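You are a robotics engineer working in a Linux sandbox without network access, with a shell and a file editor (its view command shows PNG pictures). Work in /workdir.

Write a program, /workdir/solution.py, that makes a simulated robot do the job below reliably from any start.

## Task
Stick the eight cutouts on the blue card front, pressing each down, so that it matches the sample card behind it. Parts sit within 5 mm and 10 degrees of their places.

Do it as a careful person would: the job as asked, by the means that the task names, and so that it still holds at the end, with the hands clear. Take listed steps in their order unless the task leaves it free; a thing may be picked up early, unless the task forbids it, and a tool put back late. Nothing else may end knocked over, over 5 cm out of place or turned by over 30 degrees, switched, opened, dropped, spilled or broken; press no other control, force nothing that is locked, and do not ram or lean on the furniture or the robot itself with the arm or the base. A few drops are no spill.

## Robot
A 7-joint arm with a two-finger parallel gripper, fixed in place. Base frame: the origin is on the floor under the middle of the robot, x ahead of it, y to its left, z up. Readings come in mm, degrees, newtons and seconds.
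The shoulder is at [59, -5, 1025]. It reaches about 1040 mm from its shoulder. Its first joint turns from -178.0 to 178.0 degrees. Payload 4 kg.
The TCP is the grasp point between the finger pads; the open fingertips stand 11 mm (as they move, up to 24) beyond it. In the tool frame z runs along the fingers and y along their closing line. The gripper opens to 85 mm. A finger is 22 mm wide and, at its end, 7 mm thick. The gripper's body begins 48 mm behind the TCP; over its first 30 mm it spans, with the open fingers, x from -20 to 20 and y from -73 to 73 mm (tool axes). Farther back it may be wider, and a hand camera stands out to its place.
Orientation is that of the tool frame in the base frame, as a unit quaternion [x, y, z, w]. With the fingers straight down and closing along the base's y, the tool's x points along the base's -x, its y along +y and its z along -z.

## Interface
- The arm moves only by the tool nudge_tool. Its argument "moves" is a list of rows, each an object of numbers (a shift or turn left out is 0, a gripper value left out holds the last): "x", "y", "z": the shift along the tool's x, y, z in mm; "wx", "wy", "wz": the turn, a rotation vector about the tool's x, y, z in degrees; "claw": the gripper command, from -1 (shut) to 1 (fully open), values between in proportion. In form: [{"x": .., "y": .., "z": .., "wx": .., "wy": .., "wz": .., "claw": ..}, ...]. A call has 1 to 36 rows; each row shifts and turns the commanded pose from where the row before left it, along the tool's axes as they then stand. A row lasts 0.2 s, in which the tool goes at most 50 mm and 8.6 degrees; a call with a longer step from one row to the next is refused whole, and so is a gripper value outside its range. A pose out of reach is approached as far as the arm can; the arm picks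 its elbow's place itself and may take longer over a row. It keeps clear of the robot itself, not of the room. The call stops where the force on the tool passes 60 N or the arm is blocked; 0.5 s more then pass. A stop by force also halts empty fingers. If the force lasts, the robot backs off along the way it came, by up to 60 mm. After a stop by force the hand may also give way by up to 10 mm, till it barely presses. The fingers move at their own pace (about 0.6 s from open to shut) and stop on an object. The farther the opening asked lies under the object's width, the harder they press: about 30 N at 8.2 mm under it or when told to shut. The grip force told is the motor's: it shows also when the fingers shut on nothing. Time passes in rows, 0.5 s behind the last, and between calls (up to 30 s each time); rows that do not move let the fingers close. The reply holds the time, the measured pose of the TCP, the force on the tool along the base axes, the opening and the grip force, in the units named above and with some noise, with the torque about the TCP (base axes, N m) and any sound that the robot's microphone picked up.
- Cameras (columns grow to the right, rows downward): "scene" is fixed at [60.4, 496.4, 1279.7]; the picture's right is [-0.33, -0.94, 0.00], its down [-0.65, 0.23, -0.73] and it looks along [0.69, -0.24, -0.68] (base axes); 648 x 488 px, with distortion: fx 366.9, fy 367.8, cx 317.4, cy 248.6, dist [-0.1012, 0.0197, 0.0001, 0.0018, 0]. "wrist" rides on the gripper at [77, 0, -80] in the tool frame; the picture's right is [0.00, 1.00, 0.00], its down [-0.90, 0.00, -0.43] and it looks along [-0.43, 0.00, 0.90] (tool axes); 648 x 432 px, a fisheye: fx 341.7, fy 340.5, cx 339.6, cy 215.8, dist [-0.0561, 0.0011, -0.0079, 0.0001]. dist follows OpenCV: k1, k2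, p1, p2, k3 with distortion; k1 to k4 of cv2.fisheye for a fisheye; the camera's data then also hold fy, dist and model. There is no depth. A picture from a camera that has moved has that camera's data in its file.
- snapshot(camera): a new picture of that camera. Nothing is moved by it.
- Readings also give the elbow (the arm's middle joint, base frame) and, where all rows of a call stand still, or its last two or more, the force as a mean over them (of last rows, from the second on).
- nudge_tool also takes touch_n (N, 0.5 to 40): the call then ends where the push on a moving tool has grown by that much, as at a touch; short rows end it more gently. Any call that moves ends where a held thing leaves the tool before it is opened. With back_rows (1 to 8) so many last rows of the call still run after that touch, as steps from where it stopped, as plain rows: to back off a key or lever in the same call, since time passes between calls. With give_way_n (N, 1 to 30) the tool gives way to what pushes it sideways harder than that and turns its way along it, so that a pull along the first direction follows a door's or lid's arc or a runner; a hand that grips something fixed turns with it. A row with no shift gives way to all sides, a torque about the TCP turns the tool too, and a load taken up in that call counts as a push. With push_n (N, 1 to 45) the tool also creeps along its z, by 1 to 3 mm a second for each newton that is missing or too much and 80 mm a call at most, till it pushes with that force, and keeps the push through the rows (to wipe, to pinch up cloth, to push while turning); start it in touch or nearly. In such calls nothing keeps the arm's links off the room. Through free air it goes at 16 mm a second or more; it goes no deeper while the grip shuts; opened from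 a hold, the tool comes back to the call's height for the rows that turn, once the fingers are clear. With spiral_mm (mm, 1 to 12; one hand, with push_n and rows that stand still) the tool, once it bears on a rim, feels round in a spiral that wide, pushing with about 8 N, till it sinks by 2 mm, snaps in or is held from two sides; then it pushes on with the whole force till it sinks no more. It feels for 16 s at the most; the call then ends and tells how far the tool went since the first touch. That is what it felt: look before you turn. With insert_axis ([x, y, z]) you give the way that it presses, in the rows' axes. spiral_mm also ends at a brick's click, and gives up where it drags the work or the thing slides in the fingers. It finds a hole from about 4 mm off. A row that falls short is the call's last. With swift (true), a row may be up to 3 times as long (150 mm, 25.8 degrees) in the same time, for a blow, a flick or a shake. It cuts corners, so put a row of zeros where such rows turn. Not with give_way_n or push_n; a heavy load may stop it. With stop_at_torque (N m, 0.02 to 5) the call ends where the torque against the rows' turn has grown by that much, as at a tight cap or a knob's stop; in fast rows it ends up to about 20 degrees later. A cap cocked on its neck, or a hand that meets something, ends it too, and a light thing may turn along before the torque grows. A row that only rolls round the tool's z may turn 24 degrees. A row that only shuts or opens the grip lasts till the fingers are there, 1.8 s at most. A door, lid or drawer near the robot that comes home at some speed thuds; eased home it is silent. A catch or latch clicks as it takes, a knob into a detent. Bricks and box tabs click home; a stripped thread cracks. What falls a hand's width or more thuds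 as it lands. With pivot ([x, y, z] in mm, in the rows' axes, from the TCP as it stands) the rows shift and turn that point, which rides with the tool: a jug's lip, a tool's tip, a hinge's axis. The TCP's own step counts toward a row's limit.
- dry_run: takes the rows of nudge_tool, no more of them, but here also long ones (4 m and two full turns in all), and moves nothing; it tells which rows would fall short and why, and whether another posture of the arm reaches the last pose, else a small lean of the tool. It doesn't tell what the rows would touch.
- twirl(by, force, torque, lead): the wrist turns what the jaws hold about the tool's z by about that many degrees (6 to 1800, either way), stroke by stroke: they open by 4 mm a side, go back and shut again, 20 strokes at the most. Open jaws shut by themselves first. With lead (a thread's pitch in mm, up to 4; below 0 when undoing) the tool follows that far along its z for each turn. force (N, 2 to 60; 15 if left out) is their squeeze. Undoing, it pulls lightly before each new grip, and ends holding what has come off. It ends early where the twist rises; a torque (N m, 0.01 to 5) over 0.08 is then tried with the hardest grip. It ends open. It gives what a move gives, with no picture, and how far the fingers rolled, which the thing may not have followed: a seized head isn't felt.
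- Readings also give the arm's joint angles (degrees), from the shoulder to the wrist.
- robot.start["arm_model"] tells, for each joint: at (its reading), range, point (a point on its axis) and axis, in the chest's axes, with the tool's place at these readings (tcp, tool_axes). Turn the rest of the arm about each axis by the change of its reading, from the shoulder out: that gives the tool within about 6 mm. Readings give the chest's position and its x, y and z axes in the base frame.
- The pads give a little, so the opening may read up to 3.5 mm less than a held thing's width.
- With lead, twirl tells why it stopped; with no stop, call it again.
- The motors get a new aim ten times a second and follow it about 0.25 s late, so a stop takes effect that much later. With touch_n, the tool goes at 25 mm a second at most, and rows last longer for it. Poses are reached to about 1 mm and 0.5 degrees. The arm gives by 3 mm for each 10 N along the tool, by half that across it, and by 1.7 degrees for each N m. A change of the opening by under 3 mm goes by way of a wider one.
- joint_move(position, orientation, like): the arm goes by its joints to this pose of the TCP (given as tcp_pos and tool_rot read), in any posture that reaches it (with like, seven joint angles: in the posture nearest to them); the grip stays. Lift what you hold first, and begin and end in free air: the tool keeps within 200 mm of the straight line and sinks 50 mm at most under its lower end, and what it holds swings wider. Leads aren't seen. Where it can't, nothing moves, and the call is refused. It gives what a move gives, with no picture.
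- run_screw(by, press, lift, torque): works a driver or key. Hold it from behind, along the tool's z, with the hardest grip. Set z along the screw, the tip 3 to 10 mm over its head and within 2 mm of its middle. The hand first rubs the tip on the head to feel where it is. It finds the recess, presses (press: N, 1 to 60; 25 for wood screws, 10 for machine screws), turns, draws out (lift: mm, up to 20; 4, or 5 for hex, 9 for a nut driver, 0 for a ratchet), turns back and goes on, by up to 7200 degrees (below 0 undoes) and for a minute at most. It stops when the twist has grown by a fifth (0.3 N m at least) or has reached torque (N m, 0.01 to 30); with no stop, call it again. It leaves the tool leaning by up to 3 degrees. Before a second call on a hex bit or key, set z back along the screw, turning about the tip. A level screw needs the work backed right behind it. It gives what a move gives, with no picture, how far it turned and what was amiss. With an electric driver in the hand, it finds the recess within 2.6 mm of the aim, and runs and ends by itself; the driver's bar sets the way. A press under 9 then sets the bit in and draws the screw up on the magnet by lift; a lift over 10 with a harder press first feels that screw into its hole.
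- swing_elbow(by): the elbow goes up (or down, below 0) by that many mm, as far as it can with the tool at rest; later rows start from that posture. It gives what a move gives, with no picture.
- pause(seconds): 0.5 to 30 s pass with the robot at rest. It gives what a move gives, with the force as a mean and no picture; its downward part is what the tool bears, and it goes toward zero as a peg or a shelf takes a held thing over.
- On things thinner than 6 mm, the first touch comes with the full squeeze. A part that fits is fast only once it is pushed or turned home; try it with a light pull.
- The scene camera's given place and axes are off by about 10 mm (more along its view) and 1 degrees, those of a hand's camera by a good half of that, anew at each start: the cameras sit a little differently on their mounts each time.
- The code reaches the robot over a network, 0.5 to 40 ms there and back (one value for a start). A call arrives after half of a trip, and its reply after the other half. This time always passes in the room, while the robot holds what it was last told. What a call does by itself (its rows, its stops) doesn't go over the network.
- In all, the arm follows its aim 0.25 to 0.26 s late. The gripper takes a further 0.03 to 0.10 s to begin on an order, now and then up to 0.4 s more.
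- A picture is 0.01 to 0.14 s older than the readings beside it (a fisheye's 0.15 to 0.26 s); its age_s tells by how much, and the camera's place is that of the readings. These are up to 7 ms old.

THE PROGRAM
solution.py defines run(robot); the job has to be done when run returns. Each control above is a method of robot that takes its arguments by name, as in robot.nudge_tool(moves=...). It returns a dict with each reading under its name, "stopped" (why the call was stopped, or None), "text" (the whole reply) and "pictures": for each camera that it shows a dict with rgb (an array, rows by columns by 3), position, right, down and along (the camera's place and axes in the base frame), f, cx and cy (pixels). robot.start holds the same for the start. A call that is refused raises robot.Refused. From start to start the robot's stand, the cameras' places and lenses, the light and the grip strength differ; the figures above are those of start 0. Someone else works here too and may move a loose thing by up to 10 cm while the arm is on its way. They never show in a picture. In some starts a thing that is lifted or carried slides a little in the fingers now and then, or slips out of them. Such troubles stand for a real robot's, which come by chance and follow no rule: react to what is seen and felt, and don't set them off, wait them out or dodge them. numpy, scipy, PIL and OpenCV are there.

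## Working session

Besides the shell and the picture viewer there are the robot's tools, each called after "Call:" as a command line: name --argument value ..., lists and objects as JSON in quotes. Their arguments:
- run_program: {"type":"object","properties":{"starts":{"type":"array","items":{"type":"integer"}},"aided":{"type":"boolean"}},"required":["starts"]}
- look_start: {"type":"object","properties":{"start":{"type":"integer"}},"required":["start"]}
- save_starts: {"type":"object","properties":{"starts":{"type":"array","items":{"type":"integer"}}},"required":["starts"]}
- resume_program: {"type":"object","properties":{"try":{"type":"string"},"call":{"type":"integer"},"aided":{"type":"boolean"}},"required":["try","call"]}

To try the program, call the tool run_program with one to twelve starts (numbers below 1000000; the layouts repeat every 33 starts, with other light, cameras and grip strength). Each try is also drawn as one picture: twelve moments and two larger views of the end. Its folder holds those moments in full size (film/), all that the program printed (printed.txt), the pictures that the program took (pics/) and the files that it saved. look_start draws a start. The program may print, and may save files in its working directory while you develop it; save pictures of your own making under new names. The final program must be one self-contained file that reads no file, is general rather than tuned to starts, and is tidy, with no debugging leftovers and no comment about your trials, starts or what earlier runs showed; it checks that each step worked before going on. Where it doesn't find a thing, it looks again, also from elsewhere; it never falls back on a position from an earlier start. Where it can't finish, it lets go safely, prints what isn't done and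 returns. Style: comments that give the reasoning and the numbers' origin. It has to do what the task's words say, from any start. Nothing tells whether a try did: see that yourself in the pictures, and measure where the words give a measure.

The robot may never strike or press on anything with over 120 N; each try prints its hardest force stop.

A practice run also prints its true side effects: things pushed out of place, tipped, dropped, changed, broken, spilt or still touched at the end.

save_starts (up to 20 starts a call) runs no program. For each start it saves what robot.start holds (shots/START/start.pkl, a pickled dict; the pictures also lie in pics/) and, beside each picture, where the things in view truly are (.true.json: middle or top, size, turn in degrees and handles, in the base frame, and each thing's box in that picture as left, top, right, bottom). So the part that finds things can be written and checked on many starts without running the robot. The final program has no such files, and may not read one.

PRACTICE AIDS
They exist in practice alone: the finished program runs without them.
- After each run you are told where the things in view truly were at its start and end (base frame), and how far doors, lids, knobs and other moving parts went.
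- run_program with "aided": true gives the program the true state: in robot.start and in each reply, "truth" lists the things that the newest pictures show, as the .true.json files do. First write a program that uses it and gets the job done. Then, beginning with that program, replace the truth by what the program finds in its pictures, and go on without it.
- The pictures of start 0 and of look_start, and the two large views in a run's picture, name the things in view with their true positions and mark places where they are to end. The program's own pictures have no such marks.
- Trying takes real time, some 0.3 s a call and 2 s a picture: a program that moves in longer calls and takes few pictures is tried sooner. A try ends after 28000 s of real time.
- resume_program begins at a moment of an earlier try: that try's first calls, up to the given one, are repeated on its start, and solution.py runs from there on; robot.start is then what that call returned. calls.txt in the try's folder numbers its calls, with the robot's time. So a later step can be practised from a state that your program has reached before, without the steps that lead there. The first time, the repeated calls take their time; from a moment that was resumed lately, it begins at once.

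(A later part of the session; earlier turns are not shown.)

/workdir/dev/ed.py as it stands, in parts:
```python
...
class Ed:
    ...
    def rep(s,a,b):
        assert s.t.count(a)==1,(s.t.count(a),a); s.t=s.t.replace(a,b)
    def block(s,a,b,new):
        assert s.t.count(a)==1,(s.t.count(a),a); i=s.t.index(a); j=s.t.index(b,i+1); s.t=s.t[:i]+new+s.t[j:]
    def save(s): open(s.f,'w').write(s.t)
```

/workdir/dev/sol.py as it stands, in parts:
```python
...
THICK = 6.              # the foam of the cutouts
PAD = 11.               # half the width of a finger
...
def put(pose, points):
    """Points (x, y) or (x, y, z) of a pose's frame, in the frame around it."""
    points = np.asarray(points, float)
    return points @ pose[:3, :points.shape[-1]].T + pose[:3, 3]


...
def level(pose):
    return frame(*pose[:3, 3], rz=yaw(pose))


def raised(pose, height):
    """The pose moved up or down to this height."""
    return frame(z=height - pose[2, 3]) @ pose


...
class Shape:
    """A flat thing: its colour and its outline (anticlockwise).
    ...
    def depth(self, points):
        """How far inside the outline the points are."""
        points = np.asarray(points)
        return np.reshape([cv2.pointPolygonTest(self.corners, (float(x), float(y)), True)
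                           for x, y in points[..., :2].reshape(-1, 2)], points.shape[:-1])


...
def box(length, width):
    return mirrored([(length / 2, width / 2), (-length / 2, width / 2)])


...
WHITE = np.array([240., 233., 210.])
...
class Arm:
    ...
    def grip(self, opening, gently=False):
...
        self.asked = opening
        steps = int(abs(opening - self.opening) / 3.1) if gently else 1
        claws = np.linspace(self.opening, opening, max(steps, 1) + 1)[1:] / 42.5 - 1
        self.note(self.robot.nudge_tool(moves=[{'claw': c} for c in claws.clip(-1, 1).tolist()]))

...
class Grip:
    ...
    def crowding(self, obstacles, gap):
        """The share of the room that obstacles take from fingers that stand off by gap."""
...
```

```bash
cd /workdir; sed -n 330,720p dev/sol.py
```

```text
        unlike = norm(rgb - light[..., None] * hue, axis=-1) - (.1 if shape.inked else .35) * light
        rise = ndimage.gaussian_filter1d(unlike, 2, axis=1, order=1) / .2
        if shape.inked:
            # Wood is much like yellow and orange. The ink, 1.3 mm inside the rim, is a surer mark:
            # a dark groove with the thing's colour on either side.
            inside, ink, outside = (ndimage.shift(light, (0, depth / .2), order=1, mode='nearest')
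                                    for depth in (2.1, 1.3, .5))
            rise += ndimage.gaussian_filter1d(np.maximum(np.minimum(inside, outside) - ink, 0), 1.5, axis=1)
        rise *= np.exp(-(steps / span) ** 2 / 2)
        top = rise[:, 2:-2].argmax(1) + 2
        before, peak, after = (rise[np.arange(len(rim)), top + i] for i in (-1, 0, 1))
        offset = steps[top] + .1 * (before - after) / np.minimum(before - 2 * peak + after, -1e-9)
        good = seen & (peak > .012) & (peak > before) & (peak > after)      # 0.012: over the noise

        def pixels(shift):
            return view.project(put(pose, (rim + shift)[good]))

        across = (pixels(.1 * along) - pixels(0))[:, ::-1] * [1, -1]
        self.across = across / ((pixels(out) - pixels(0)) * across).sum(1)[:, None]
        self.view, self.rim, self.found = view, rim[good], pixels(offset[:, None] * out)
        # A thing that is mostly hidden must not pass as a good fit.
        self.expected = max(seen.sum(), len(rim) * .45)

    def misfit(self, pose, camera=None):
        """How far outside the outline at this pose each piece of rim was seen, in mm."""
        shown = self.view.project(put(pose, self.rim), camera)
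        return ((self.found - shown) * self.across).sum(1)


def robust_fit(errors, x, slack, scale):
    """Least squares that discounts errors over scale and ties x to 0 within about slack."""
    for _ in range(4):
        weight = 1 / np.sqrt(1 + (errors(x) / scale) ** 2)
        x = least_squares(lambda x: np.r_[errors(x) * weight, x / slack], x, max_nfev=4).x
    return x


def refine(shape, views, guess, slack, spans=(4, 2.5, 1.5)):
    """The pose that best fits the rim in the views, after the share of the rim that agrees."""
    def errors(x):
        return np.concatenate([e.misfit(guess @ frame(*x)) for e in edges])

    x = np.zeros(6)
    for span in spans:
        edges = [Edges(shape, view, guess @ frame(*x), span) for view in views]
        x = robust_fit(errors, x, np.array(slack), span / 5)
    return (abs(errors(x)) < .6).sum() / sum(e.expected for e in edges), guess @ frame(*x)


def crossing(views, poses):
    """Where the cameras' rays to the poses' middles cross."""
    eyes = [view.pose[:3, 3] for view in views]
    rays = [pose[:3, 3] - eye for pose, eye in zip(poses, eyes)]
    aside = [np.eye(3) - np.outer(ray, ray) / (ray @ ray) for ray in rays]
    return np.linalg.solve(sum(aside), sum(a @ eye for a, eye in zip(aside, eyes)))


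def locate(part, views, plane, reach, turn, slack):
    """Search one or two views for a cutout and fit its rim: the share that agrees, and the pose."""
    # A twofold cutout keeps the nearer of its two turns, so it is never turned round for nothing.
    turn = min(turn, 90) if part.twofold else turn
    poses = [search(part, view, plane, reach, turn, part.grain)[1] for view in views]
    if len(views) > 1:
        poses[0][:3, 3] = crossing(views, poses)
    fits = [refine(part, views, poses[0], slack)]
    if part.strip:
        # The coarse search hardly tells a wavy side from a straight one.
        fits.append(refine(part, views, poses[0] @ frame(rz=180), slack))
    return best(fits)


def detect(part, views, guess, reach, turn=180):
    """How well (0 if not at all) the views show a cutout near a guess, and its pose."""
    share, pose = locate(part, views, guess, reach, turn, (5, 5, 1, 2, 2, 15))
    if share < .85:
        # After a fall it may lean on something. More freedom always fits a little better.
        leans = [frame(rx=a) for a in (-50, -25, 25, 50)] + [frame(ry=a) for a in (-25, 25)]
        leaning = best(locate(part, views, level(pose) @ lean, 12, 15, (5, 5, 1, 10, 10, 15))
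                       for lean in leans)
        share, pose = best([(share, pose), (leaning[0] - .1, leaning[1])])
    inner = put(pose, part.inner)
    inner = inner[views[0].sees(inner)]
    if share < .6 or len(inner) < 10:
        return 0, pose
    colour = np.median(colour_match(views[0].colours(inner), part.colour * views[0].tint))
    return (share + colour if colour > .35 else 0), pose


def print_of(part, view, pose):
    """The fine print on a cutout's face, freed from shading, and where it can be seen."""
    points = put(pose, lattice(part.radius, .4))
    light = np.log(view.colours(points).mean(-1) + 10)
    ink = cv2.GaussianBlur(light, (0, 0), .8) - cv2.GaussianBlur(light, (0, 0), 3)
    return ink, view.sees(points)


def turn_by_print(part, view, pose):
    """How well the print matches the model from the sample, and the pose turned to match it."""
    face = part.depth(lattice(part.radius, .4)) > 1.8

    def unlike(x):                                      # x: two shifts and tens of degrees
        ink, seen = print_of(part, view, pose @ frame(x[0], x[1], rz=10 * x[2]))
        seen &= face
        return -np.corrcoef(ink[seen], part.model[seen])[0, 1] if seen.sum() > 100 else 0

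    shifts = lattice(1, 1).reshape(-1, 2)
    first = min(((x, y, turn / 10) for turn in part.doubts for x, y in shifts), key=unlike)
    fit = minimize(unlike, first, method='Nelder-Mead',
                   options=dict(initial_simplex=first + .4 * np.eye(4, 3), xatol=.03, fatol=.002))
    return -fit.fun, pose @ frame(rz=10 * fit.x[2])


def recognise(part, views, guess, reach, turn=180):
    """A cutout's pose in close views, or None."""
    score, pose = detect(part, views, guess, reach, turn)
    if score and part.doubts:
        # The right turn correlates by over 0.7, wrong ones by about 0.5 at most.
        match, pose = turn_by_print(part, views[0], pose)
        score *= match > .6
    return pose if score else None


def at_height(view, pose, height):
    """The pose slid along the view's line of sight to a known height."""
    ray = pose[:3, 3] - view.pose[:3, 3]
    return frame(*ray * (height - pose[2, 3]) / ray[2]) @ pose


# ---------------------------------------------------------------- moving

def hand(position, angles):
    """The tool's pose. At angles (heading, 0, 0) the fingers point down and close across the
    heading, with the camera behind them; then come pitch and roll."""
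    heading, pitch, roll = angles
    return frame(*position, rz=heading) @ frame(rx=roll) @ frame(ry=180 + pitch)


def hull(opening):
    """Points all over the fingers, their knuckles, the gripper's body and the camera."""
    boxes = [((0, 0, 0), (PAD, opening / 2 + 10, tip(opening))),
             ((0, 0, -55), (20, opening / 3 + 45, 25)),
             ((0, 0, -130), (45, 45, 50)),
             ((77, 0, -80), (25, 25, 20))]
    cube = np.array(list(itertools.product((-1, 0, 1), repeat=3)))
    return np.vstack([middle + cube * half for middle, half in boxes])


class Arm:
    def __init__(self, robot):
        self.robot, self.angles, self.holds, self.asked = robot, np.zeros(3), False, None
        self.shoulder = np.add(robot.start['chest position'], [59, -5, 0])
        self.note(robot.start)

    def note(self, reply):
        """Take in the readings of a reply."""
        self.position, self.opening = np.array(reply['tcp_pos'], float), reply['gripper_width']
        turn = Rotation.from_quat(reply['tool_rot'])
        self.tool = frame(*self.position, *turn.as_rotvec(degrees=True))
        heading, roll, pitch = (turn * Rotation.from_rotvec([0, np.pi, 0])).as_euler('ZXY', True)
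        reached = np.array([self.heading(heading, self.position, 180), pitch, roll])
        # A move cut short leaves the aim where the tool is. Else the commanded angles are kept:
        # chasing the last half degree would only work the play in the joints.
        stopped = reply.get('stopped') or ''
        if stopped or abs(reached - self.angles).max() > 1:
            self.angles = reached
        # With nothing between them the fingers close on to the opening that was asked.
        if self.holds and (self.opening < self.asked + 1.5 or 'left the tool' in stopped):
            self.holds = False
            raise Mishap('it slipped out of the fingers')
        return reply

    def bearing(self, position):
        x, y, _ = position - self.shoulder
        return np.degrees(np.arctan2(y, x))

    def heading(self, wanted, position, limit=150):
        """The nearest heading that the last joint allows there.

        That joint is at its middle when the hand heads for the shoulder. Of its 175 degrees
        either way, 25 are left for what the elbow's swing adds."""
        middle = self.bearing(position) - 180
        return middle + np.clip((wanted - middle + 180) % 360 - 180, -limit, limit)

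    def overreach(self, position, angles):
        """The level shift by which a pose is too far out.

        The wrist is 310 mm behind the TCP and gets 730 mm from the shoulder, arm stretched."""
        wrist = put(hand(position, angles), [0, 0, -310]) - self.shoulder
        room = np.sqrt(max(722 ** 2 - wrist[2] ** 2, 0))
        return wrist * [1, 1, 0] * max(1 - room / norm(wrist[:2]), 0)

    def reaches(self, position, angles):
        return not self.overreach(position, angles).any()

    def unfold(self, position, angles):
        """Go there in the plain elbow-up posture, which heading() and overreach() count on."""
        bearing = self.bearing(position)
        self.note(self.robot.joint_move(
            position=position.tolist(),
            orientation=Rotation.from_matrix(hand(position, angles)[:3, :3]).as_quat().tolist(),
            like=[float(q) for q in (bearing, 35, 0, 70, 0, 75, 180 - bearing + angles[0])]))

    def go(self, position, angles=None, opening=None, step=30., **options):
        """Move in a straight line and come to rest; True if the arm was stopped on the way."""
        angles = self.angles if angles is None else np.array(angles, float)
        shift, turn = position - self.position, angles - self.angles
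        count = int(max(norm(shift) / step, abs(turn).sum() / 8)) + 1
        if count > 34:                                  # a call has 36 rows at most
            return (self.go(position - shift / 2, angles - turn / 2, opening, step, **options)
                    or self.go(position, angles, opening, step, **options))
        rows, last = [], hand(self.position, self.angles)
        for left in np.linspace(1, 0, count + 1)[1:]:
            spot, turned = position - left * shift, angles - left * turn
            goal = hand(spot - self.overreach(spot, turned), turned)
            change, last = inv(last) @ goal, goal
            row = np.r_[change[:3, 3], Rotation.from_matrix(change[:3, :3]).as_rotvec(degrees=True)]
            rows.append(dict(zip(('x', 'y', 'z', 'wx', 'wy', 'wz'), row.tolist())))
        if opening is not None:
            rows[0]['claw'] = opening / 42.5 - 1
        self.angles = angles
        # Two still rows let the arm settle before the moment that the next picture shows.
        reply = self.note(self.robot.nudge_tool(moves=rows + [{'x': 0}] * 2, **options))
        return bool(reply['stopped'])

    def touch(self, position):
        """Creep there, so that a stop's delay builds up little force; True if something was met."""
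        return self.go(position, step=1.5, touch_n=4)

    def grip(self, opening, gently=False):
        """Set the fingers. At full speed they flick a light cutout away, so near one they go in
        the smallest steps that the gripper makes directly."""
        self.asked = opening
        steps = int(abs(opening - self.opening) / 3.1) if gently else 1
        claws = np.linspace(self.opening, opening, max(steps, 1) + 1)[1:] / 42.5 - 1
        self.note(self.robot.nudge_tool(moves=[{'claw': c} for c in claws.clip(-1, 1).tolist()]))

    def push(self, force):
        """Push along the fingers for about two seconds; the force that was felt."""
        reply = self.note(self.robot.nudge_tool(moves=[{'x': 0}] * 10, push_n=force))
        return abs(reply['ft_force'][2])

    def release(self):
        self.holds = False
        self.grip(self.opening + 8, gently=True)


class Grip:
    """Where the hand stands to hold a cutout that lies at a pose.

    way: the pads' middle (x, y) on the cutout and the hand's heading on it.
    pitch: the lean about the closing line. Leaning outward brings the wrist nearer to the
    shoulder and keeps both fingertips at one height.
    """

    def __init__(self, arm, part, pose, way, pitch):
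        self.way, self.pitch = way, pitch
        jaw = level(pose @ frame(*way[:2], rz=way[2]))
        rims = np.vstack([put(inv(jaw) @ pose @ frame(z=z), part.rim) for z in (0, -THICK)])
        _, across, height = rims[abs(rims[:, 0]) < PAD].T
        self.width = np.ptp(across)
        # Squeezed along a slope that is steeper than its diagonal, a cutout tends to rear up.
        slope = np.arcsin(abs(jaw[:3, 1] @ pose[:3, 2]))
        self.skew = max(np.degrees(slope - np.arctan(THICK / self.width)), 0)
        # The fingertips end just over what the cutout lies on, to hold all of its thickness.
        self.jaw = jaw @ frame(0, across.min() + self.width / 2, height.min() + .6)
        self.angles = np.array([arm.heading(yaw(jaw), jaw[:3, 3]), pitch, 0])
        self.short = abs((yaw(jaw) - self.angles[0] + 180) % 360 - 180)
        # A leaning pad holds with its lower corner, so that goes nearer to the middle.
        pad = [-np.clip(.3 * pitch, -5, 5), 0, tip(self.width)]
        self.position = self.jaw[:3, 3] - put(hand((0, 0, 0), self.angles), pad)
        self.position[2] += (PAD - abs(pad[0])) * np.sin(np.radians(abs(pitch)))

    def crowding(self, obstacles, gap):
        """The share of the room that obstacles take from fingers that stand off by gap."""
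        # A fingertip is 7 mm thick; 1 mm is added all round for what the measurement is off by.
        room = put(self.jaw, [(x, side * (self.width / 2 + y)) for side in (-1, 1)
                              for x in np.linspace(-PAD - 1, PAD + 1, 7)
                              for y in np.linspace(1, gap + 8, 4)])
        return sum((shape.depth(put(inv(pose), room)) > 0).mean() for shape, pose in obstacles
                   if pose[2, 3] > self.jaw[2, 3] + 1.5
                   and norm((pose - self.jaw)[:2, 3]) < shape.radius + self.width / 2 + 25)


# ---------------------------------------------------------------- the job

class Job:
    def __init__(self, robot):
        self.robot, self.arm, self.parts = robot, Arm(robot), cutouts()
        self.mount = inv(self.arm.tool) @ View(robot.start['pictures']['wrist']).pose
        self.card = self.sample = None
        self.tint, self.fixtures = np.ones(3), [(FACE, frame())] + HOLDERS

    # ---- getting about and looking

    def clear(self, position, angles, opening=85):
        """Whether the hand keeps off the sample, its two layers of cutouts and its stand."""
        if self.sample is None:
            return True
        x, y, z = put(inv(self.sample) @ hand(position, angles), hull(opening)).T
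        return not ((abs(x) < 105) & (y < 75) & (-150 < z) & (z < 18)).any()

    def allows(self, position, angles):
        return self.arm.reaches(position, angles) and self.clear(position, angles)

    def travel(self, position, angles, opening=None):
        """Go up, across and down; by way of the air over the card if the sample is in between."""
        arm = self.arm
        start, end = (np.r_[spot[:2], max(spot[2], self.card[2, 3] + CRUISE)]
                      for spot in (arm.position, position))
        stopped = start[2] > arm.position[2] + 1 and arm.go(start, step=10)
        if not all(self.clear(*way, max(arm.opening, opening or 0)) for way in
                   zip(np.linspace(start, end, 20), np.linspace(arm.angles, angles, 20))):
            stopped = stopped or arm.go(put(self.card, [0, 0, 150]), (arm.angles + angles) / 2)
        stopped = stopped or arm.go(end, angles, opening)
        if opening is not None and abs(arm.opening - opening) > 3 and not stopped:
            arm.grip(opening)
        if stopped or (end[2] > position[2] + 1 and arm.go(position, angles)):
            raise Mishap('the arm was stopped on its way')

    def vantage(self, point, distance, sight, heading, pitch=0, roll=0):
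        """The TCP's position and angles for a view of a point, leaning outward as reach needs.

        sight is the angle between the line of sight and the fingers; the picture spans from -11
        to 62 degrees, and the fingertips show at 40."""
        heading = self.arm.heading(heading, point)
        outward, sight = np.radians([self.arm.bearing(point) - heading, sight])
        for back, lean in itertools.product((0, 40, 80), range(0, 40, 2)):
            angles = np.array([heading, pitch - lean * np.cos(outward), roll + lean * np.sin(outward)])
            ray = (distance + back) * np.array([-np.sin(sight), 0, np.cos(sight)])
            position = point - put(hand((0, 0, 0), angles), self.mount[:3, 3] + ray)
            if self.allows(position, angles):
                return position, angles
        raise Mishap('there is no place to look from')

    def look(self):
        picture = self.robot.snapshot(camera='wrist')['pictures']['wrist']
        view = View(picture, self.arm.tool, self.arm.opening)
        view.pose, view.angles = view.tool @ self.mount, self.arm.angles
        view.tint, view.sample = self.tint, self.sample
        return view

    def look_at(self, point, distance, sight=16, turn=0, pitch=0, roll=0):
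        """A view with open fingers, heading along the card or turned from that."""
        self.travel(*self.vantage(point, distance, sight, yaw(self.card) + turn, pitch, roll), 85)
        return self.look()

    # ---- the card and the sample

    def room_views(self):
        """The fixed camera's view, then the hand's, from the height at which it started."""
        yield View(self.robot.snapshot(camera='scene')['pictures']['scene'])
        for bearing in (0, 45, -45, 90, -90):
            spot = put(frame(rz=bearing), [450, 0, self.robot.start['tcp_pos'][2]])
            self.arm.unfold(spot, (bearing - 90, 0, 0))
            self.arm.go(spot, opening=85)
            yield self.look()

    def find_card(self):
        """Find the card roughly. Its size tells its distance, so heights of tables are tried."""
        for view in self.room_views():
            score, card = best(search(FACE, view, frame(500, 0, height), 550, 90, 5)
                               for height in range(620, 900, 30))
            if score < .6:
                continue
            # The card's top is the side away from the robot, where the sample stands.
            if card[:3, 1] @ (card[:3, 3] - self.arm.shoulder) < 0:
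                card = card @ frame(rz=180)
            # From afar the height may be 70 mm too low, so the first stop is a high one.
            position, angles = self.vantage(card[:3, 3], 370, 16, yaw(card))
            self.arm.unfold(position, angles)
            self.arm.go(position, angles, 85)
            view = self.look()
            _, card = best(search(FACE, view, card @ frame(z=rise), 150, 20, 3)
                           for rise in range(-60, 121, 10))
            share, card = refine(BORDER, [view], card, (10, 10, 10, 2, 2, 10), (6, 4, 3))
            if share > .6:
                self.card = level(card)
                return
        raise Unfinished('the blue card was not found')

    def upright(self, point):
        """The TCP's position and angles that set the shut fingertips on a point of the card."""
        for lean in range(0, 30, 2):
            angles = np.array([self.arm.heading(yaw(self.card), point), 0, lean])
            position = point - put(hand((0, 0, 0), angles), [0, 0, tip(0)])
            if self.arm.reaches(position + 30 * UP, angles):
                return position, angles
        raise Unfinished('the card is out of reach')

    def feel_card(self):
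        """Touch the card: the camera, still uncalibrated, may be 20 mm off in its height."""
```

```bash
cd /workdir; sed -n 720,1200p dev/sol.py
```

```text
        """Touch the card: the camera, still uncalibrated, may be 20 mm off in its height."""
        position, angles = self.upright(self.card[:3, 3])
        self.travel(position + 35 * UP, angles, 0)
        if not self.arm.touch(position - 30 * UP):
            raise Mishap('the card was not felt where it was seen')
        self.card[2, 3] += self.arm.position[2] - position[2]

    def calibrate(self):
        """Fit the camera's mount and the card's pose to the card's border in several views.

        Turns of the hand tell the mount's offset from the card's, shifts tell its turn, and
        leans and distances tell its depth."""
        edges, colours = [], []
        for x, y, distance, turn, roll in ((0, 0, 200, -180, 0), (-60, 0, 190, -90, 0),
                                           (60, 0, 190, -90, 0), (0, -60, 200, 0, 0),
                                           (0, 20, 200, 0, 30), (0, 60, 300, 0, 0)):
            view = self.look_at(put(self.card, (x, y)), distance, 16, turn, 0, roll)
            _, seen = best(search(FACE, view, self.card @ frame(z=rise), 40, 5, 2)
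                           for rise in range(-20, 21, 5))
            edges.append(Edges(BORDER, view, refine(BORDER, [view], seen, [10] * 6)[1], 1.5))
            face = put(seen, FACE.inner)
            colours.append(view.colours(face[view.sees(face)]))

        def errors(x):
            card, mount = self.card @ frame(x[0], x[1], rz=x[2]), self.mount @ frame(*x[3:])
            return np.concatenate([e.misfit(card, e.view.tool @ mount) for e in edges])

        x = np.zeros(9)
        for scale in (10, .4):
            x = robust_fit(errors, x, 20, scale)
        if (abs(errors(x)) < .6).sum() < .6 * sum(e.expected for e in edges):
            raise Mishap('the views of the card disagree')
        self.card, self.mount = self.card @ frame(x[0], x[1], rz=x[2]), self.mount @ frame(*x[3:])
        # The card's known colour gives the cast of light and camera; clipped pixels don't count.
        colours = np.vstack(colours)
        cast = colours[colours.max(1) <= max(245, np.percentile(colours.max(1), 5))] / FACE.colour
        self.tint = np.median(cast / cast.mean(1, keepdims=True), axis=0)

    def find_sample(self):
        """Find the card of the same size that leans on its stand behind the blue one."""
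        for y, distance, roll in ((60, 300, 0), (120, 300, 25), (120, 360, 10)):
            view = self.look_at(put(self.card, (0, y)), distance, 18, roll=roll)
            planes = [self.card @ frame(0, foot, rx=lean) @ frame(0, 70)
                      for lean in range(30, 76, 5) for foot in range(80, 181, 7)]
            leads = sorted((search(BORDER, view, plane, 40, 0, 2) for plane in planes),
                           key=lambda lead: -lead[0])
            share, sample = best(refine(BORDER, [view], lead, [10] * 6, (6, 4, 3))
                                 for _, lead in leads[:5])
            if share > .6:
                return sample
        raise Mishap('the sample card was not found')

    def read_places(self, view, sample):
        """Read each cutout's layer, place and print from a view; False if one doesn't show."""
        parts = cutouts()
        # Between the two layers' heights, a view from the front shifts a cutout by little. The
        # search stays on the card: the lip of its stand looks much like the sand bank.
        seen = {part: locate(part, [view], sample @ frame(z=1.5 * THICK), (80, 55), 180, FLAT)[1]
                for part in parts}
        parts.sort(key=lambda part: -part.area)
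        for lower, upper in itertools.combinations(parts, 2):
            if lower.depth(put(inv(seen[lower]), seen[upper][:3, 3])) > 0:
                upper.under.append(lower)
                # The lower cutout is known by the colour of what stays uncovered.
                covered = upper.depth(put(inv(seen[upper]) @ seen[lower], lower.inner)) > -1
                lower.inner = lower.inner[~covered]
        for part in parts:
            guess = sample @ raised(inv(sample) @ seen[part], THICK * (1 + len(part.under)))
            share, pose = locate(part, [view], guess, 6, 10, FLAT)
            part.place, part.model = level(inv(sample) @ pose), print_of(part, view, pose)[0]
            # A cutout well out on the border means that another edge was taken for the card's.
            if share < .5 or FACE.depth(put(part.place, part.rim)).min() < 3.5:
                return False
        self.parts = sorted(parts, key=lambda part: len(part.under))
        return True

    def read_sample(self):
        """Measure the sample card and its cutouts in one view, so the joints' play drops out."""
        self.sample = None
        rough = self.find_sample()
        lean = np.degrees(np.arccos(rough[2, 2]))
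        # Seen square on, the white greeting shows against the sand, not against white cut sides.
        # The fit starts a little low, away from the edge of the sand bank.
        for x, pitch, low in ((0, 15, 1), (-20, 10, 4), (20, 20, 2.5)):
            view = self.look_at(put(rough, (x, -30)), 200, 17, 0, pitch, lean)
            share, sample = refine(BORDER, [view], rough @ frame(y=-low), (3, 3, 3, .2, .2, 1),
                                   (2.5, 2, 1.5))
            if share > .55 and self.read_places(view, sample):
                self.sample = sample
                return
        raise Mishap('the sample card could not be read')

    def prepare(self):
        for _ in range(3):
            try:
                self.find_card()
                self.feel_card()
                self.calibrate()
                self.read_sample()
                self.survey()
                return
            except Mishap as mishap:
                print(f'Starting again: {mishap}.')
                self.arm.go(self.arm.position + 100 * UP)
        raise Unfinished('the card and the sample could not be measured')

    def track_card(self, view):
        """Follow the card, which has a little play in its holders."""
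        share, card = refine(BORDER, [view], self.card, (2, 2, .01, .01, .01, 1), (3, 2, 1.5))
        if share > .5:
            self.card = raised(level(card), self.card[2, 3])
        else:
            self.track_board()

    def track_board(self):
        """Find the card should someone have moved it. All else on its board goes with it."""
        view = self.look_at(self.card[:3, 3], 300)
        _, card = search(BORDER, view, self.card, 120, 45, 2)
        share, card = refine(BORDER, [view], card, (5, 5, .01, .01, .01, 5))
        if share < .5:
            raise Mishap('the card is out of sight')
        change = raised(level(card), self.card[2, 3]) @ inv(self.card)
        self.card, self.sample = change @ self.card, change @ self.sample
        for part in self.parts:
            if part.pose is not None:
                part.pose = change @ part.pose

    # ---- the cutouts

    def wide_view(self, x, y, turn=0):
        """A view of about 400 x 400 mm round a point of the card's plane, and where to search."""
        plane = self.card @ frame(x, y, 8)      # between a cutout on the board and one on a post
        return self.look_at(plane[:3, 3], 250, 18, turn), plane

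    def survey(self):
        """Note where the cutouts lie on either side of the card."""
        views = [self.wide_view(x, 30) for x in (220, -220)]
        for part in self.parts:
            score, pose = best(detect(part, [view], plane, 150) for view, plane in views)
            if score:
                # Each waits on a post of about 0.7 x 0.55 its size, as high as the card's holders.
                part.pose = raised(level(pose), self.card[2, 3] + 5 + THICK)
                # Only the cutout shows, so 3 mm are added all round.
                post = Shape(WHITE, box(*np.ptp(part.corners, axis=0) * [.7, .55] + 6))
                self.fixtures.append((post, inv(self.card) @ part.pose @ frame(z=-THICK)))

    def leads(self, part):
        """Places where a cutout may be, and how far round each to search."""
        last = np.zeros(2)
        if part.pose is not None:
            yield part.pose, 15
            # It is gone, and perhaps the whole board with it.
            self.track_board()
            last = put(inv(self.card), part.pose[:3, 3])[:2]
        spots = sorted(itertools.product((-360, -200, 0, 200, 360), (-30, 110)),
                       key=lambda spot: norm(spot - last))
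        for turn, spot in itertools.product((-180, -90), [last] + spots):
            try:
                view, plane = self.wide_view(*spot, turn)
            except Mishap:
                continue
            score, pose = detect(part, [view], plane, 180)
            if score:
                yield level(pose), 120

    def find(self, part):
        """Measure a cutout from nearly straight above, and return that view."""
        distance = 160 + part.radius / 3
        sight = max(10, np.degrees(part.radius / distance) - 7)     # all of it in the picture
        for tries, (guess, reach) in enumerate(self.leads(part)):
            for _ in range(3):
                view = self.look_at(guess[:3, 3], distance, sight, -90 * (tries % 3))
                pose = recognise(part, [view], guess, 15, 30)
                if pose is None:
                    pose = recognise(part, [view], guess, reach)
                if pose is None:
                    break
                centred, guess = norm((pose - guess)[:2, 3]) < 15, level(pose)
                if centred:
                    if FACE.depth(put(inv(self.card), guess[:3, 3])) > 0:
                        self.track_card(view)
                    part.pose = guess
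                    return view
        raise Unfinished(f'the {part.name} was not found')

    def fits(self, part, view, limits):
        """Whether a cutout, as just seen in this view, is within limits of its place."""
        goal = self.card @ part.place
        off = inv(goal) @ at_height(view, part.pose, goal[2, 3])
        return norm(off[:2, 3]) < limits[0] and abs(yaw(off)) < limits[1]

    def measure(self, part, above):
        """Get a cutout's height and tilt from a second view, 85 mm beside the one from above."""
        position, rim = above.tool[:3, 3], put(part.pose, part.rim)
        normals = part.normals @ part.pose[:3, :2].T
        # The step tells most where it runs across much of the rim that stays in sight.
        steps = [(((normals @ step) ** 2 * above.sees(rim - step)).sum(), step)
                 for step in (put(frame(rz=turn), (85, 0)) for turn in range(0, 360, 45))
                 if self.allows(position + step, above.angles)]
        if not steps:
            raise Mishap('there is no room for a second view')
        self.travel(position + best(steps)[1], above.angles)
        pose = recognise(part, [above, self.look()], part.pose, 20, 15)
        # It can't be lower than on the table, or much higher than on a cutout on a post.
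        if pose is None or not -10 < pose[2, 3] - self.card[2, 3] < 25:
            raise Mishap('two views of it disagree')
        # The play in the joints puts up to 3 mm into that height. Within that, the cutout is taken
        # to rest with its middle or its lowest point on a known thing, or on the card's board.
        underside = put(pose @ frame(z=-THICK), np.vstack([(0, 0), part.rim]))
        rise = max(top - spot[2] for spot in underside[[0, underside[:, 2].argmin()]]
                   for top in [self.card[2, 3] - 2] + [
                       at[2, 3] for shape, at in self.things(part)
                       if shape.depth(put(inv(at), spot)) > 3])
        part.pose = at_height(above, pose, pose[2, 3] + rise) if abs(rise) < 3.5 else pose

    def things(self, part):
        """The shapes and poses of all that a cutout may lie on or beside."""
        return [(shape, self.card @ pose) for shape, pose in self.fixtures] + [
            (other, other.pose) for other in self.parts
            if other is not part and other.pose is not None]

    def choose_grip(self, part):
        """The best grip for a cutout: where it lies, at its place, and the gap to approach with."""
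        arm, ends, options = self.arm, (part.pose, self.card @ part.place), []
        obstacles = self.things(part)
        for (rank, (x, y, closing)), shift, flip in itertools.product(
                enumerate(part.grips), (0, -8, 8), (-90, 90)):
            # Shifted along the pads, a grip holds the same points but may miss an obstacle.
            way = (*put(frame(x, y, rz=closing), (0, shift))[:2], closing + flip)
            for pitch in sorted(range(-30, 31, 3), key=abs):
                grips = [Grip(arm, part, pose, way, pitch) for pose in ends]
                if all(arm.reaches(grip.position + 40 * UP, grip.angles)
                       and self.clear(grip.position, grip.angles, grip.width + 12) for grip in grips):
                    break
            else:
                continue
            if grips[0].short > 1:
                continue
            # One rank down is worth 10 degrees of lean; a finger on an obstacle outweighs all
            # ranks. What the last joint can't turn at the place is left to a second grip.
            cost = (rank + abs(shift) / 3 + abs(pitch) / 10 + (grips[0].skew / 6) ** 2
                    + 6 * part.failures[way[:2], way[2] % 180] + (flip > 0) / 100
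                    + grips[1].short + 50 * grips[1].crowding(obstacles, 4))
            options += [(-cost - extra - 200 * grips[0].crowding(obstacles, gap), (*grips, gap))
                        for gap, extra in ((6, 0), (2.5, 1))]
        if not options:
            raise Unfinished(f'the {part.name} is out of reach')
        return best(options)[1]

    def pick(self, part, grip, gap):
        """Grip a cutout and lift it off."""
        arm, opening = self.arm, min(grip.width + 2 * gap, 85)
        self.travel(grip.position + HOVER * UP, grip.angles, opening)
        if arm.touch(grip.position):
            # The fingers get longer as they close, so they need that much room under them.
            room = .5 + tip(grip.width) - tip(opening)
            if arm.position[2] + room > grip.position[2] + 3.5:
                raise Mishap('a finger met something beside it')
            arm.go(arm.position + room * UP)
        arm.grip(grip.width - SQUEEZE, gently=True)
        if abs(arm.opening - grip.width) > 4:
            arm.grip(opening)
            raise Mishap('the fingers did not close on it')
        arm.holds = True
        hold = inv(arm.tool) @ part.pose
        if arm.go(arm.position + 10 * UP, step=3, touch_n=20):
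            raise Mishap('what the fingers hold does not come up')
        return hold

    def put_down(self, part, grip, hold):
        """Carry the held cutout to its place and let it go there."""
        arm, goal = self.arm, self.card @ part.place
        try:
            self.travel(grip.position + HOVER * UP, grip.angles)
            # Closing may have turned it and it may have slid since, so measure it in the hand.
            view, expected = self.look(), arm.tool @ hold
            seen = recognise(part, [view], expected, 20, 25)
            seen = at_height(view, expected if seen is None else seen, expected[2, 3])
            hold = inv(arm.tool) @ seen
            heading = arm.heading(arm.angles[0] + yaw(goal) - yaw(seen), arm.position)
            position = goal[:3, 3] - put(frame(rz=heading - arm.angles[0]),
                                         seen[:3, 3] - arm.position)
            arm.go(np.r_[position[:2], arm.position[2]], [heading, grip.pitch, 0])
            if not arm.touch(position - 8 * UP):
                raise Mishap('it did not touch the card')
            arm.release()
        finally:
            part.pose = raised(level(arm.tool @ hold), goal[2, 3])

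    def move(self, part, above):
        """Bring a cutout, just seen in the view from above, to its place."""
        self.measure(part, above)
        here, there, gap = self.choose_grip(part)
        part.failures[here.way[:2], here.way[2] % 180] += 1
        hold = self.pick(part, here, gap)
        part.failures.clear()
        self.put_down(part, there, hold)

    def press(self, part):
        """Press a cutout down with the shut fingertips: a strip in its middle and at both ends."""
        arm, pose = self.arm, raised(part.pose, (self.card @ part.place)[2, 3])
        for x in (0, -.7, .7) if part.strip else (0,):
            position, angles = self.upright(put(pose, (x * part.radius, 0)))
            self.travel(position + HOVER * UP, angles, 0)
            touched = arm.touch(position - 4 * UP)
            force = arm.push(PRESS) if touched else 0
            height = arm.position[2] - position[2]
            arm.go(arm.position + 12 * UP, step=3)
            if force < PRESS / 2 or abs(height) > THICK / 3:
                return False
        return True

    def let_go(self):
        """Set down whatever is still held, straight below."""
        try:
            if self.arm.holds:
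                self.arm.touch(np.r_[self.arm.position[:2], self.card[2, 3] - 10])
                self.arm.release()
        except Mishap:
            pass                                # it has slipped out by itself

    def lay(self, part):
        """Look at a cutout and do what it needs next, until it is pressed down in its place."""
        flat, moves = True, 0
        for _ in range(20):
            try:
                view = self.find(part)
                # Neither peel off a pressed cutout nor go on for ever for the sake of a millimetre.
                if flat and self.fits(part, view, PASS if part.pressed or moves > 3 else GOOD):
                    if part.pressed:
                        return
                    part.pressed = flat = self.press(part)
                else:
                    part.pressed = False
                    self.move(part, view)
                    flat, moves = True, moves + 1
            except Mishap as mishap:
                print(f'Trying the {part.name} again: {mishap}.')
                self.let_go()
        raise Unfinished(f'the {part.name} would not stay in its place')

    def strays(self, parts):
        """Those of the cutouts that a view of the whole card doesn't show in their places."""
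        view, strays = self.look_at(self.card[:3, 3], 200), []
        self.track_card(view)
        for part in parts:
            pose = recognise(part, [view], part.pose, 15, 30)
            if pose is not None:
                part.pose = level(pose)
            if pose is None or not self.fits(part, view, PASS):
                strays.append(part)
        return strays

    def assemble(self):
        """Lay all cutouts, the lower layer first, then once more those that were disturbed."""
        todo = self.parts
        for _ in range(3):
            for part in todo:
                try:
                    if all(other.pressed for other in part.under):
                        self.lay(part)
                except Unfinished as trouble:
                    part.pressed = False
                    print(f'Going on with the others: {trouble}.')
            strays = self.strays([part for part in self.parts if part.pressed])
            todo = [part for part in self.parts if part in strays or not part.pressed]
            if not todo:
                return
        raise Unfinished('not in place: ' + ', '.join(part.name for part in todo))


def run(robot):
    job = Job(robot)
    try:
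        job.prepare()
        job.assemble()
        # The last look was from above with open fingers, so the hand is clear already.
        print('All eight cutouts are pressed down in their places.')
    except (Unfinished, Mishap, robot.Refused) as trouble:
        left = ', '.join(part.name for part in job.parts if not part.pressed) or 'the last check'
        print(f'Stopped: {trouble}. Not done: {left}.')
        job.let_go()
        job.arm.go(job.arm.position + 60 * UP)
```

```bash
cd /workdir/dev; cat build.sh hbuild.sh; cat shim.py; cat harness.py; cat ed.py; cat e5.py; cat chk.py; ls ../runs | tail -5
```

```text
#!/bin/bash
cd /workdir/dev; (cat sol.py; sed "s/@DROP@/${1:-0}/" shim.py) > ../solution.py; python -m py_compile ../solution.py
#!/bin/bash
cd /workdir/dev; (cat sol.py; sed "s/@DROP@/0/" shim.py; sed "s/@CYC@/${1:-3}/" harness.py) > ../solution.py; python -m py_compile ../solution.py


# ================================================================ DEV SHIM
import pickle, time, traceback, builtins, zlib
DROP=@DROP@
np.set_printoptions(precision=1, suppress=True, linewidth=200)
LOG=[]; TRUTH={}; LINES=[]; CUR=['']; NOTE=[]
def dev(*a): LINES.append(' '.join(map(str,a)))
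def print(*a): dev(*a); NOTE.append(' '.join(map(str,a)))
class Spy:
    def __init__(s,robot):
        s.r=robot; s.start=robot.start; s.Refused=robot.Refused; s.t=0; s.drop=False; s.dropped=set(); s.n=0; s.fmax=0
        s.rng=np.random.default_rng(zlib.crc32(robot.start['pictures']['wrist']['rgb'].tobytes()))
    def __getattr__(s,n):
        f=getattr(s.r,n)
        def g(**k):
            fake=False; s.n+=1
            if s.drop and n=='nudge_tool' and 'touch_n' not in k and sum(np.hypot(m.get('x',0),m.get('y',0)) for m in k['moves'])>60:
                rows=k['moves']; s.drop=False; fake=True
                i=int(s.rng.integers(0,2)) if s.rng.random()<.6 else int(s.rng.integers(0,len(rows)-2))
                rows[i]['claw']=min(1,(s.last_w+14)/42.5-1); k['moves']=rows[:i+5]
                if i==0:
                    c=s.rng.uniform(.1,1)
                    for q in 'xy': rows[0][q]*=c; rows[1][q]*=c
            r=f(**k); s.last=r; s.last_w=r.get('gripper_width',getattr(s,'last_w',0))
            if fake: r=dict(r,stopped='(test) the held thing left the tool')
            if 'time' in r: s.t=r['time']
            if 'ft_force' in r: s.fmax=max(s.fmax,norm(r['ft_force']))
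            if 'out of reach' in r['text']: print('   SHORT',r['text'][:200])
            if r['stopped'] and ('touch_n' not in k or k['touch_n']>10) and not fake: print('   STOP',s.n,r['stopped'][:70])
            if n=='snapshot':
                s.truth=r.get('truth') or []; TRUTH.update({t['name']:t for t in s.truth})
            return r
        return g
def tpose(part):
    t=TRUTH.get(part.name+' cutout')
    return None if t is None else frame(*(np.array(t['centre'])+[0,0,3]),rz=t['yaw'])
def ttilt(part): return TRUTH.get(part.name+' cutout',{}).get('tilt')
def dif(a,b):
    if a is None or b is None: return None
    d=inv(a)@b; return np.r_[d[:3,3],yaw(d)]
def wrap(cls,name,after):
    f=getattr(cls,name)
    def g(self,*a,**k):
        r=f(self,*a,**k); after(self,r,*a,**k); return r
    setattr(cls,name,g)
def _look(j,v):
    pic=dict(v.lens); pic['rgb']=cv2.imencode('.png',pic['rgb'])[1]
    tag='/'.join(f.name for f in traceback.extract_stack() if f.name not in('g','_look','look_at','run','_run','<module>','<listcomp>','lay'))[-40:]
    LOG.append(dict(pic=pic,truth=j.robot.truth,p=v.tool[:3,3],R=v.tool[:3,:3],w=v.opening,tag=tag+' '+CUR[0],mount=j.mount,tint=j.tint,sample=j.sample,card=j.card,call=j.robot.n))
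wrap(Job,'look',_look)
wrap(Job,'find_card',lambda j,r:dev('card',j.card[:3,3],yaw(j.card)))
wrap(Job,'feel_card',lambda j,r:dev('felt',j.card[:3,3]))
wrap(Job,'calibrate',lambda j,r:dev('cal',j.card[:3,3],round(yaw(j.card),2),'mount',j.mount[:3,3],'tint',j.tint*100))
wrap(Job,'read_sample',lambda j,r:dev('sample',(inv(j.card)@j.sample)[:3,3],' '.join(p.name[-5:]+str(dif(np.eye(4),p.place)) for p in j.parts)))
wrap(Job,'survey',lambda j,r:dev('survey',' '.join(p.name[-5:]+str(dif(tpose(p),p.pose)) for p in j.parts)))
def _fits(j,r,p,v,lim):
    if FACE.depth(put(inv(j.card),p.pose[:3,3]))<0: return
    g=j.card@p.place; dev('  fits',p.name,r,'seen',dif(g,at_height(v,p.pose,g[2,3])),'true',dif(g,tpose(p)),'card',j.card[:2,3],round(yaw(j.card),1))
wrap(Job,'fits',_fits)
wrap(Job,'measure',lambda j,r,p,v:dev(f'{j.robot.t:.0f}s call {j.robot.n} log {len(LOG)-1} measure',p.name,'err',dif(tpose(p),p.pose),'tilt %.0f true'%np.degrees(np.arccos(min(1,p.pose[2,2]))),ttilt(p),'at',dif(j.card,p.pose)))
wrap(Job,'choose_grip',lambda j,r,p:dev('  grip',np.array(r[0].way),r[0].angles,'gap',r[2],'width %.1f'%r[0].width))
def _pick(j,r,p,g,gap):
    dev('  held %.1f'%j.arm.opening)
    if DROP and p.name not in j.robot.dropped: j.robot.dropped.add(p.name); j.robot.drop=True
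wrap(Job,'pick',_pick)
wrap(Arm,'push',lambda a,r,f:dev('  push',r,a.robot.last['ft_force'],a.position[2]))
_lay=Job.lay
def lay(j,p): CUR[0]=p.name; return _lay(j,p)
Job.lay=lay
_rec=recognise
def recognise(part,views,guess,reach,turn=180):
    r=_rec(part,views,guess,reach,turn)
    if r is None: dev('  not recognised',part.name,reach,'log',len(LOG)-1,'guess off',dif(tpose(part),guess),'tilt',ttilt(part))
    elif reach==20 and turn==25: dev('  hand: seen',dif(guess,at_height(views[0],r,guess[2,3])),'true',dif(guess,tpose(part)),ttilt(part))
    return r
_run=run
def run(robot):
    spy=Spy(robot); t0=time.process_time()
    try: _run(spy)
    finally:
        builtins.print('; '.join(f'{k} x{n}' if n>1 else k for k,n in Counter(NOTE).items() if not(DROP and 'slipped' in k))[-700:])
        builtins.print('cpu',round(time.process_time()-t0),'pictures',len(LOG),'fmax',round(spy.fmax))
        open('dev.txt','w').write('\n'.join(LINES)+'\n')
        for i in range(0,min(len(LOG),240),30): pickle.dump(LOG[i:i+30],open(f'log{i//30}.pkl','wb'))


# ================================================================ DROP HARNESS (aided)
CYCLES=@CYC@
def assemble(self):
    rng=self.robot.rng; arm=self.arm; stats=[]
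    for part in self.parts:
        CUR[0]=part.name; home=part.pose.copy()
        for cyc in range(CYCLES+1):
            ok=False; n=0
            try:
                for n in range(6):
                    try:
                        view=self.find(part); tilt0=ttilt(part); self.measure(part,view)
                        here,there,gap=self.choose_grip(part)
                        part.failures[here.way[:2], here.way[2] % 180] += 1
                        hold=self.pick(part,here,gap); part.failures.clear()
                        self.travel(np.r_[arm.position[:2],self.card[2,3]+CRUISE],arm.angles); self.look()
                        t=tpose(part); ok=True
                        dev('  HELD',part.name,'tilt before',tilt0,'after',ttilt(part),dif(arm.tool@hold,t))
                        stats.append((part.name,tilt0,n)); break
                    except Mishap as m:
                        print(part.name,'tilt',ttilt(part),m); self.let_go()
            except Unfinished as u:
                print('FAIL',part.name,'tilt',ttilt(part),u)
            if not ok: stats.append((part.name,ttilt(part),'X')); break
            # drop it near its post
            off=rng.uniform(5,22)*put(frame(rz=rng.uniform(0,360)),(1,0)); 
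            now=arm.tool@hold; want=frame(*off)@home@frame(rz=rng.uniform(-8,8))
            heading=arm.heading(arm.angles[0]+yaw(want)-yaw(now),arm.position)
            pos=want[:3,3]-put(frame(rz=heading-arm.angles[0]),now[:3,3]-arm.position); pos[2]=arm.position[2]
            try:
                arm.go(pos,[heading,arm.angles[1],0])
                if rng.random()<.4: arm.go(pos-rng.uniform(0,8)*UP)
            except Mishap: pass
            arm.holds=False; part.pose=raised(level(arm.tool@hold),home[2,3]); arm.grip(arm.opening+14)
    builtins.print(' '.join(f'{n[-5:]}:{t}/{k}' for n,t,k in stats if k or (t or 0)>3), '|', len(stats),'picks')
Job.assemble=assemble
import re
class Ed:
    def __init__(s,f='/workdir/dev/sol.py'): s.f=f; s.t=open(f).read()
    def rep(s,a,b):
        assert s.t.count(a)==1,(s.t.count(a),a); s.t=s.t.replace(a,b)
    def block(s,a,b,new):
        assert s.t.count(a)==1,(s.t.count(a),a); i=s.t.index(a); j=s.t.index(b,i+1); s.t=s.t[:i]+new+s.t[j:]
    def save(s): open(s.f,'w').write(s.t)
from lg import *
import time
M=pickle.load(open('models.pkl','rb'))
for name in sys.argv[1:] or PARTS:
    p=PARTS[name]; L=[e for e in cached(name) if flat(e,p) and e['run'] in M]
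    for kind in ('find','put_down'):
        R=[];bad=[];t0=time.time(); rng=np.random.default_rng(0)
        for e in [e for e in L if e['kind']==kind][:60]:
            v=mv(e); t=tp(e,p); p.model=M[e['run']][name][0]
            if v.sees(put(t,p.inner)).mean()<.2: continue
            pose=recognise(p,[v],t@frame(*rng.normal(0,2,2),rz=rng.normal(0,4)),15,30)
            if pose is None: bad.append((e['run'],e['i'])); continue
            d=dif(t,at_height(v,pose,t[2,3])); R.append([d[0],d[1],d[3],dif(t,pose)[4]])
        R=np.array(R); print(name,kind,len(R),'mean',R.mean(0),'sd',R.std(0),'max',abs(R).max(0),bad,'%.2fs'%((time.time()-t0)/len(R)))
# end errors from the dev logs of aided runs
import sys,re,glob
for d in sorted(glob.glob('/workdir/runs/'+sys.argv[1]+'_*')):
    t=open(d+'/dev.txt').read().split('\n'); last={}
    for l in t:
        m=re.match(r'  fits (.*) (True|False) seen (\[.*\]) true (\[.*\]|None) card',l)
        if m and m[4]!='None': last[m[1]]=[float(x) for x in m[4][1:-1].split()]
    print(d[14:],'re-laid',sum('False' in l for l in t if l.startswith('  fits')),'unrec',sum('not recog' in l for l in t),' '.join('%s %.1f/%.0f'%(k[-5:],(v[0]**2+v[1]**2)**.5,v[3]) for k,v in last.items()))
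021_start49
022_start1
022_start51
022_start52
022_start53
```

```bash
cd /workdir/dev; cp sol.py sol_v3.py; cat > /tmp/ed1.py <<'EOF'
import sys; sys.path.insert(0,'/workdir/dev')
from ed import Ed
e=Ed()
e.block("    def crowding(self, obstacles, gap):","# ---------------------------------------------------------------- the job",'''    def crowding(self, obstacles, gap):
        """The share of the room that obstacles take from fingers that stand off by gap."""
        # A fingertip is 7 mm thick. An obstacle's outline is known to about 3 mm, so it is blurred.
        room = put(self.jaw, [(x, side * (self.width / 2 + y)) for side in (-1, 1)
                              for x in np.linspace(-PAD, PAD, 7)
                              for y in np.linspace(1, gap + 7, 4)])
        return sum(np.clip(.5 + shape.depth(put(inv(pose), room)) / 6, 0, 1).mean()
                   for shape, pose in obstacles if pose[2, 3] > self.jaw[2, 3] + 1.5
                   and norm((pose - self.jaw)[:2, 3]) < shape.radius + self.width / 2 + 25)


''')
e.rep('''                # Each waits on a post of about 0.7 x 0.55 its size, as high as the card's holders.
                part.pose = raised(level(pose), self.card[2, 3] + 5 + THICK)
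                # Only the cutout shows, so 3 mm are added all round.
                post = Shape(WHITE, box(*np.ptp(part.corners, axis=0) * [.7, .55] + 6))
''','''                # Each waits on a post of about 0.7 x 0.55 its size, as high as the card's holders.
                part.pose = raised(level(pose), self.card[2, 3] + 5 + THICK)
                post = Shape(WHITE, box(*np.ptp(part.corners, axis=0) * [.7, .55]))
''')
e.rep("if shape.depth(put(inv(at), spot)) > 3])","if shape.depth(put(inv(at), spot)) > 0])")
e.block("            # One rank down is worth 10 degrees","            options += [",'''            # Costs are counted in ranks. What may spoil the lift (a finger on an obstacle, a skewed
            # hold, a grip that has failed) outweighs them all. What the last joint can't turn at
            # the place only costs a second grip.
            cost = (rank + abs(shift) / 3 + abs(pitch) / 10 + (flip > 0) / 100
                    + (grips[0].skew / 3) ** 2 + 6 * part.failures[way[:2], way[2] % 180]
                    + grips[1].short / 5 + 50 * grips[1].crowding(obstacles, 4))
''')
e.save()
EOF
python /tmp/ed1.py; python -m py_compile sol.py; grep -n "grips" ../runs/020_start4[0-2]/dev.txt | head -0; grep -h "  grip" ../runs/020_start40/dev.txt; (time python e5.py) 2>&1 | tail -22
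```

```text
  grip [0. 0. 0.] [-45.1   0.    0. ] gap 6 width 27.8
  grip [0. 0. 0.] [-45.1   0.    0. ] gap 6 width 22.3
  grip [  0.   0. -90.] [-135.    0.    0.] gap 6 width 71.9
  grip [  0.   -9.5 -93. ] [-138.2    0.     0. ] gap 6 width 14.4
  grip [0. 0. 0.] [-45.1   0.    0. ] gap 6 width 19.7
  grip [0. 0. 0.] [-45.   0.   0.] gap 6 width 19.7
  grip [0. 0. 0.] [-44.5   0.    0. ] gap 6 width 36.4
  grip [0. 0. 0.] [-31.   0.   0.] gap 6 width 36.4
  grip [0. 0. 0.] [-225.3    0.     0. ] gap 6 width 18.0
  grip [  0.   0. -90.] [-132.7    9.     0. ] gap 6 width 20.3
sand bank find 52 mean [-0.28  0.02  0.06  0.34] sd [0.41 0.33 0.29 0.45] max [1.17 0.75 0.88 3.16] [('018_start15', 14)] 0.27s
sand bank put_down 7 mean [ 0.01  0.21 -0.01  0.64] sd [1.35 0.3  0.47 0.21] max [3.09 0.56 0.64 0.96] [] 0.20s
wave find 51 mean [-0.12  0.29  0.03  0.28] sd [0.31 0.34 0.27 0.21] max [0.88 1.08 0.72 1.15] [] 0.21s
wave put_down 10 mean [0.04 0.27 0.15 0.35] sd [0.39 0.25 0.27 0.2 ] max [0.83 0.6  0.45 0.83] [] 0.19s
turtle body find 47 mean [ 0.1   0.08 -0.04  0.55] sd [0.4  0.29 0.23 0.14] max [1.04 0.84 0.62 0.74] [] 0.13s
turtle body put_down 10 mean [ 0.39  0.09 -0.1   0.49] sd [0.25 0.48 0.23 0.32] max [0.74 0.95 0.58 1.07] [] 0.10s
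seaweed find 49 mean [ 0.13  0.01 -0.12  0.32] sd [0.39 0.28 0.23 0.15] max [1.11 0.81 0.65 0.8 ] [] 0.09s
seaweed put_down 8 mean [0.39 0.03 0.01 0.32] sd [0.36 0.34 0.34 0.11] max [1.   0.74 0.57 0.51] [] 0.08s
fish find 47 mean [0.03 0.15 0.11 0.37] sd [0.37 0.3  0.3  0.1 ] max [0.98 0.79 0.65 0.56] [] 0.08s
fish put_down 8 mean [-0.07  0.15 -0.06  0.58] sd [0.24 0.28 0.4  0.23] max [0.58 0.71 0.73 0.94] [] 0.08s
turtle shell find 48 mean [0.01 0.03 0.1  0.29] sd [0.4  0.33 0.33 0.22] max [0.96 0.91 1.08 1.1 ] [] 0.48s
turtle shell put_down 7 mean [-0.31  0.09 -0.13  0.22] sd [0.58 0.23 0.57 0.13] max [1.03 0.47 0.87 0.42] [] 0.50s
greeting find 59 mean [ -0.24   0.01 167.06   0.55] sd [ 0.42  0.29 64.95  0.74] max [  1.01   0.85 179.94   2.27] [] 0.74s
greeting put_down 10 mean [ -0.13   0.01 107.38   2.23] sd [ 0.5   0.39 87.88  2.21] max [  1.23   0.89 179.43   5.87] [('017_start31', 118)] 1.15s
seashell find 49 mean [-0.12  0.15 -0.54  0.45] sd [0.41 0.33 2.61 1.4 ] max [ 1.12  1.03  5.97 10.11] [] 0.78s
seashell put_down 8 mean [0.26 0.41 0.16 1.22] sd [0.43 0.54 2.91 0.25] max [0.94 1.27 4.71 1.49] [] 0.76s

real	3m1.156s
user	2m57.754s
sys	0m3.501s
```

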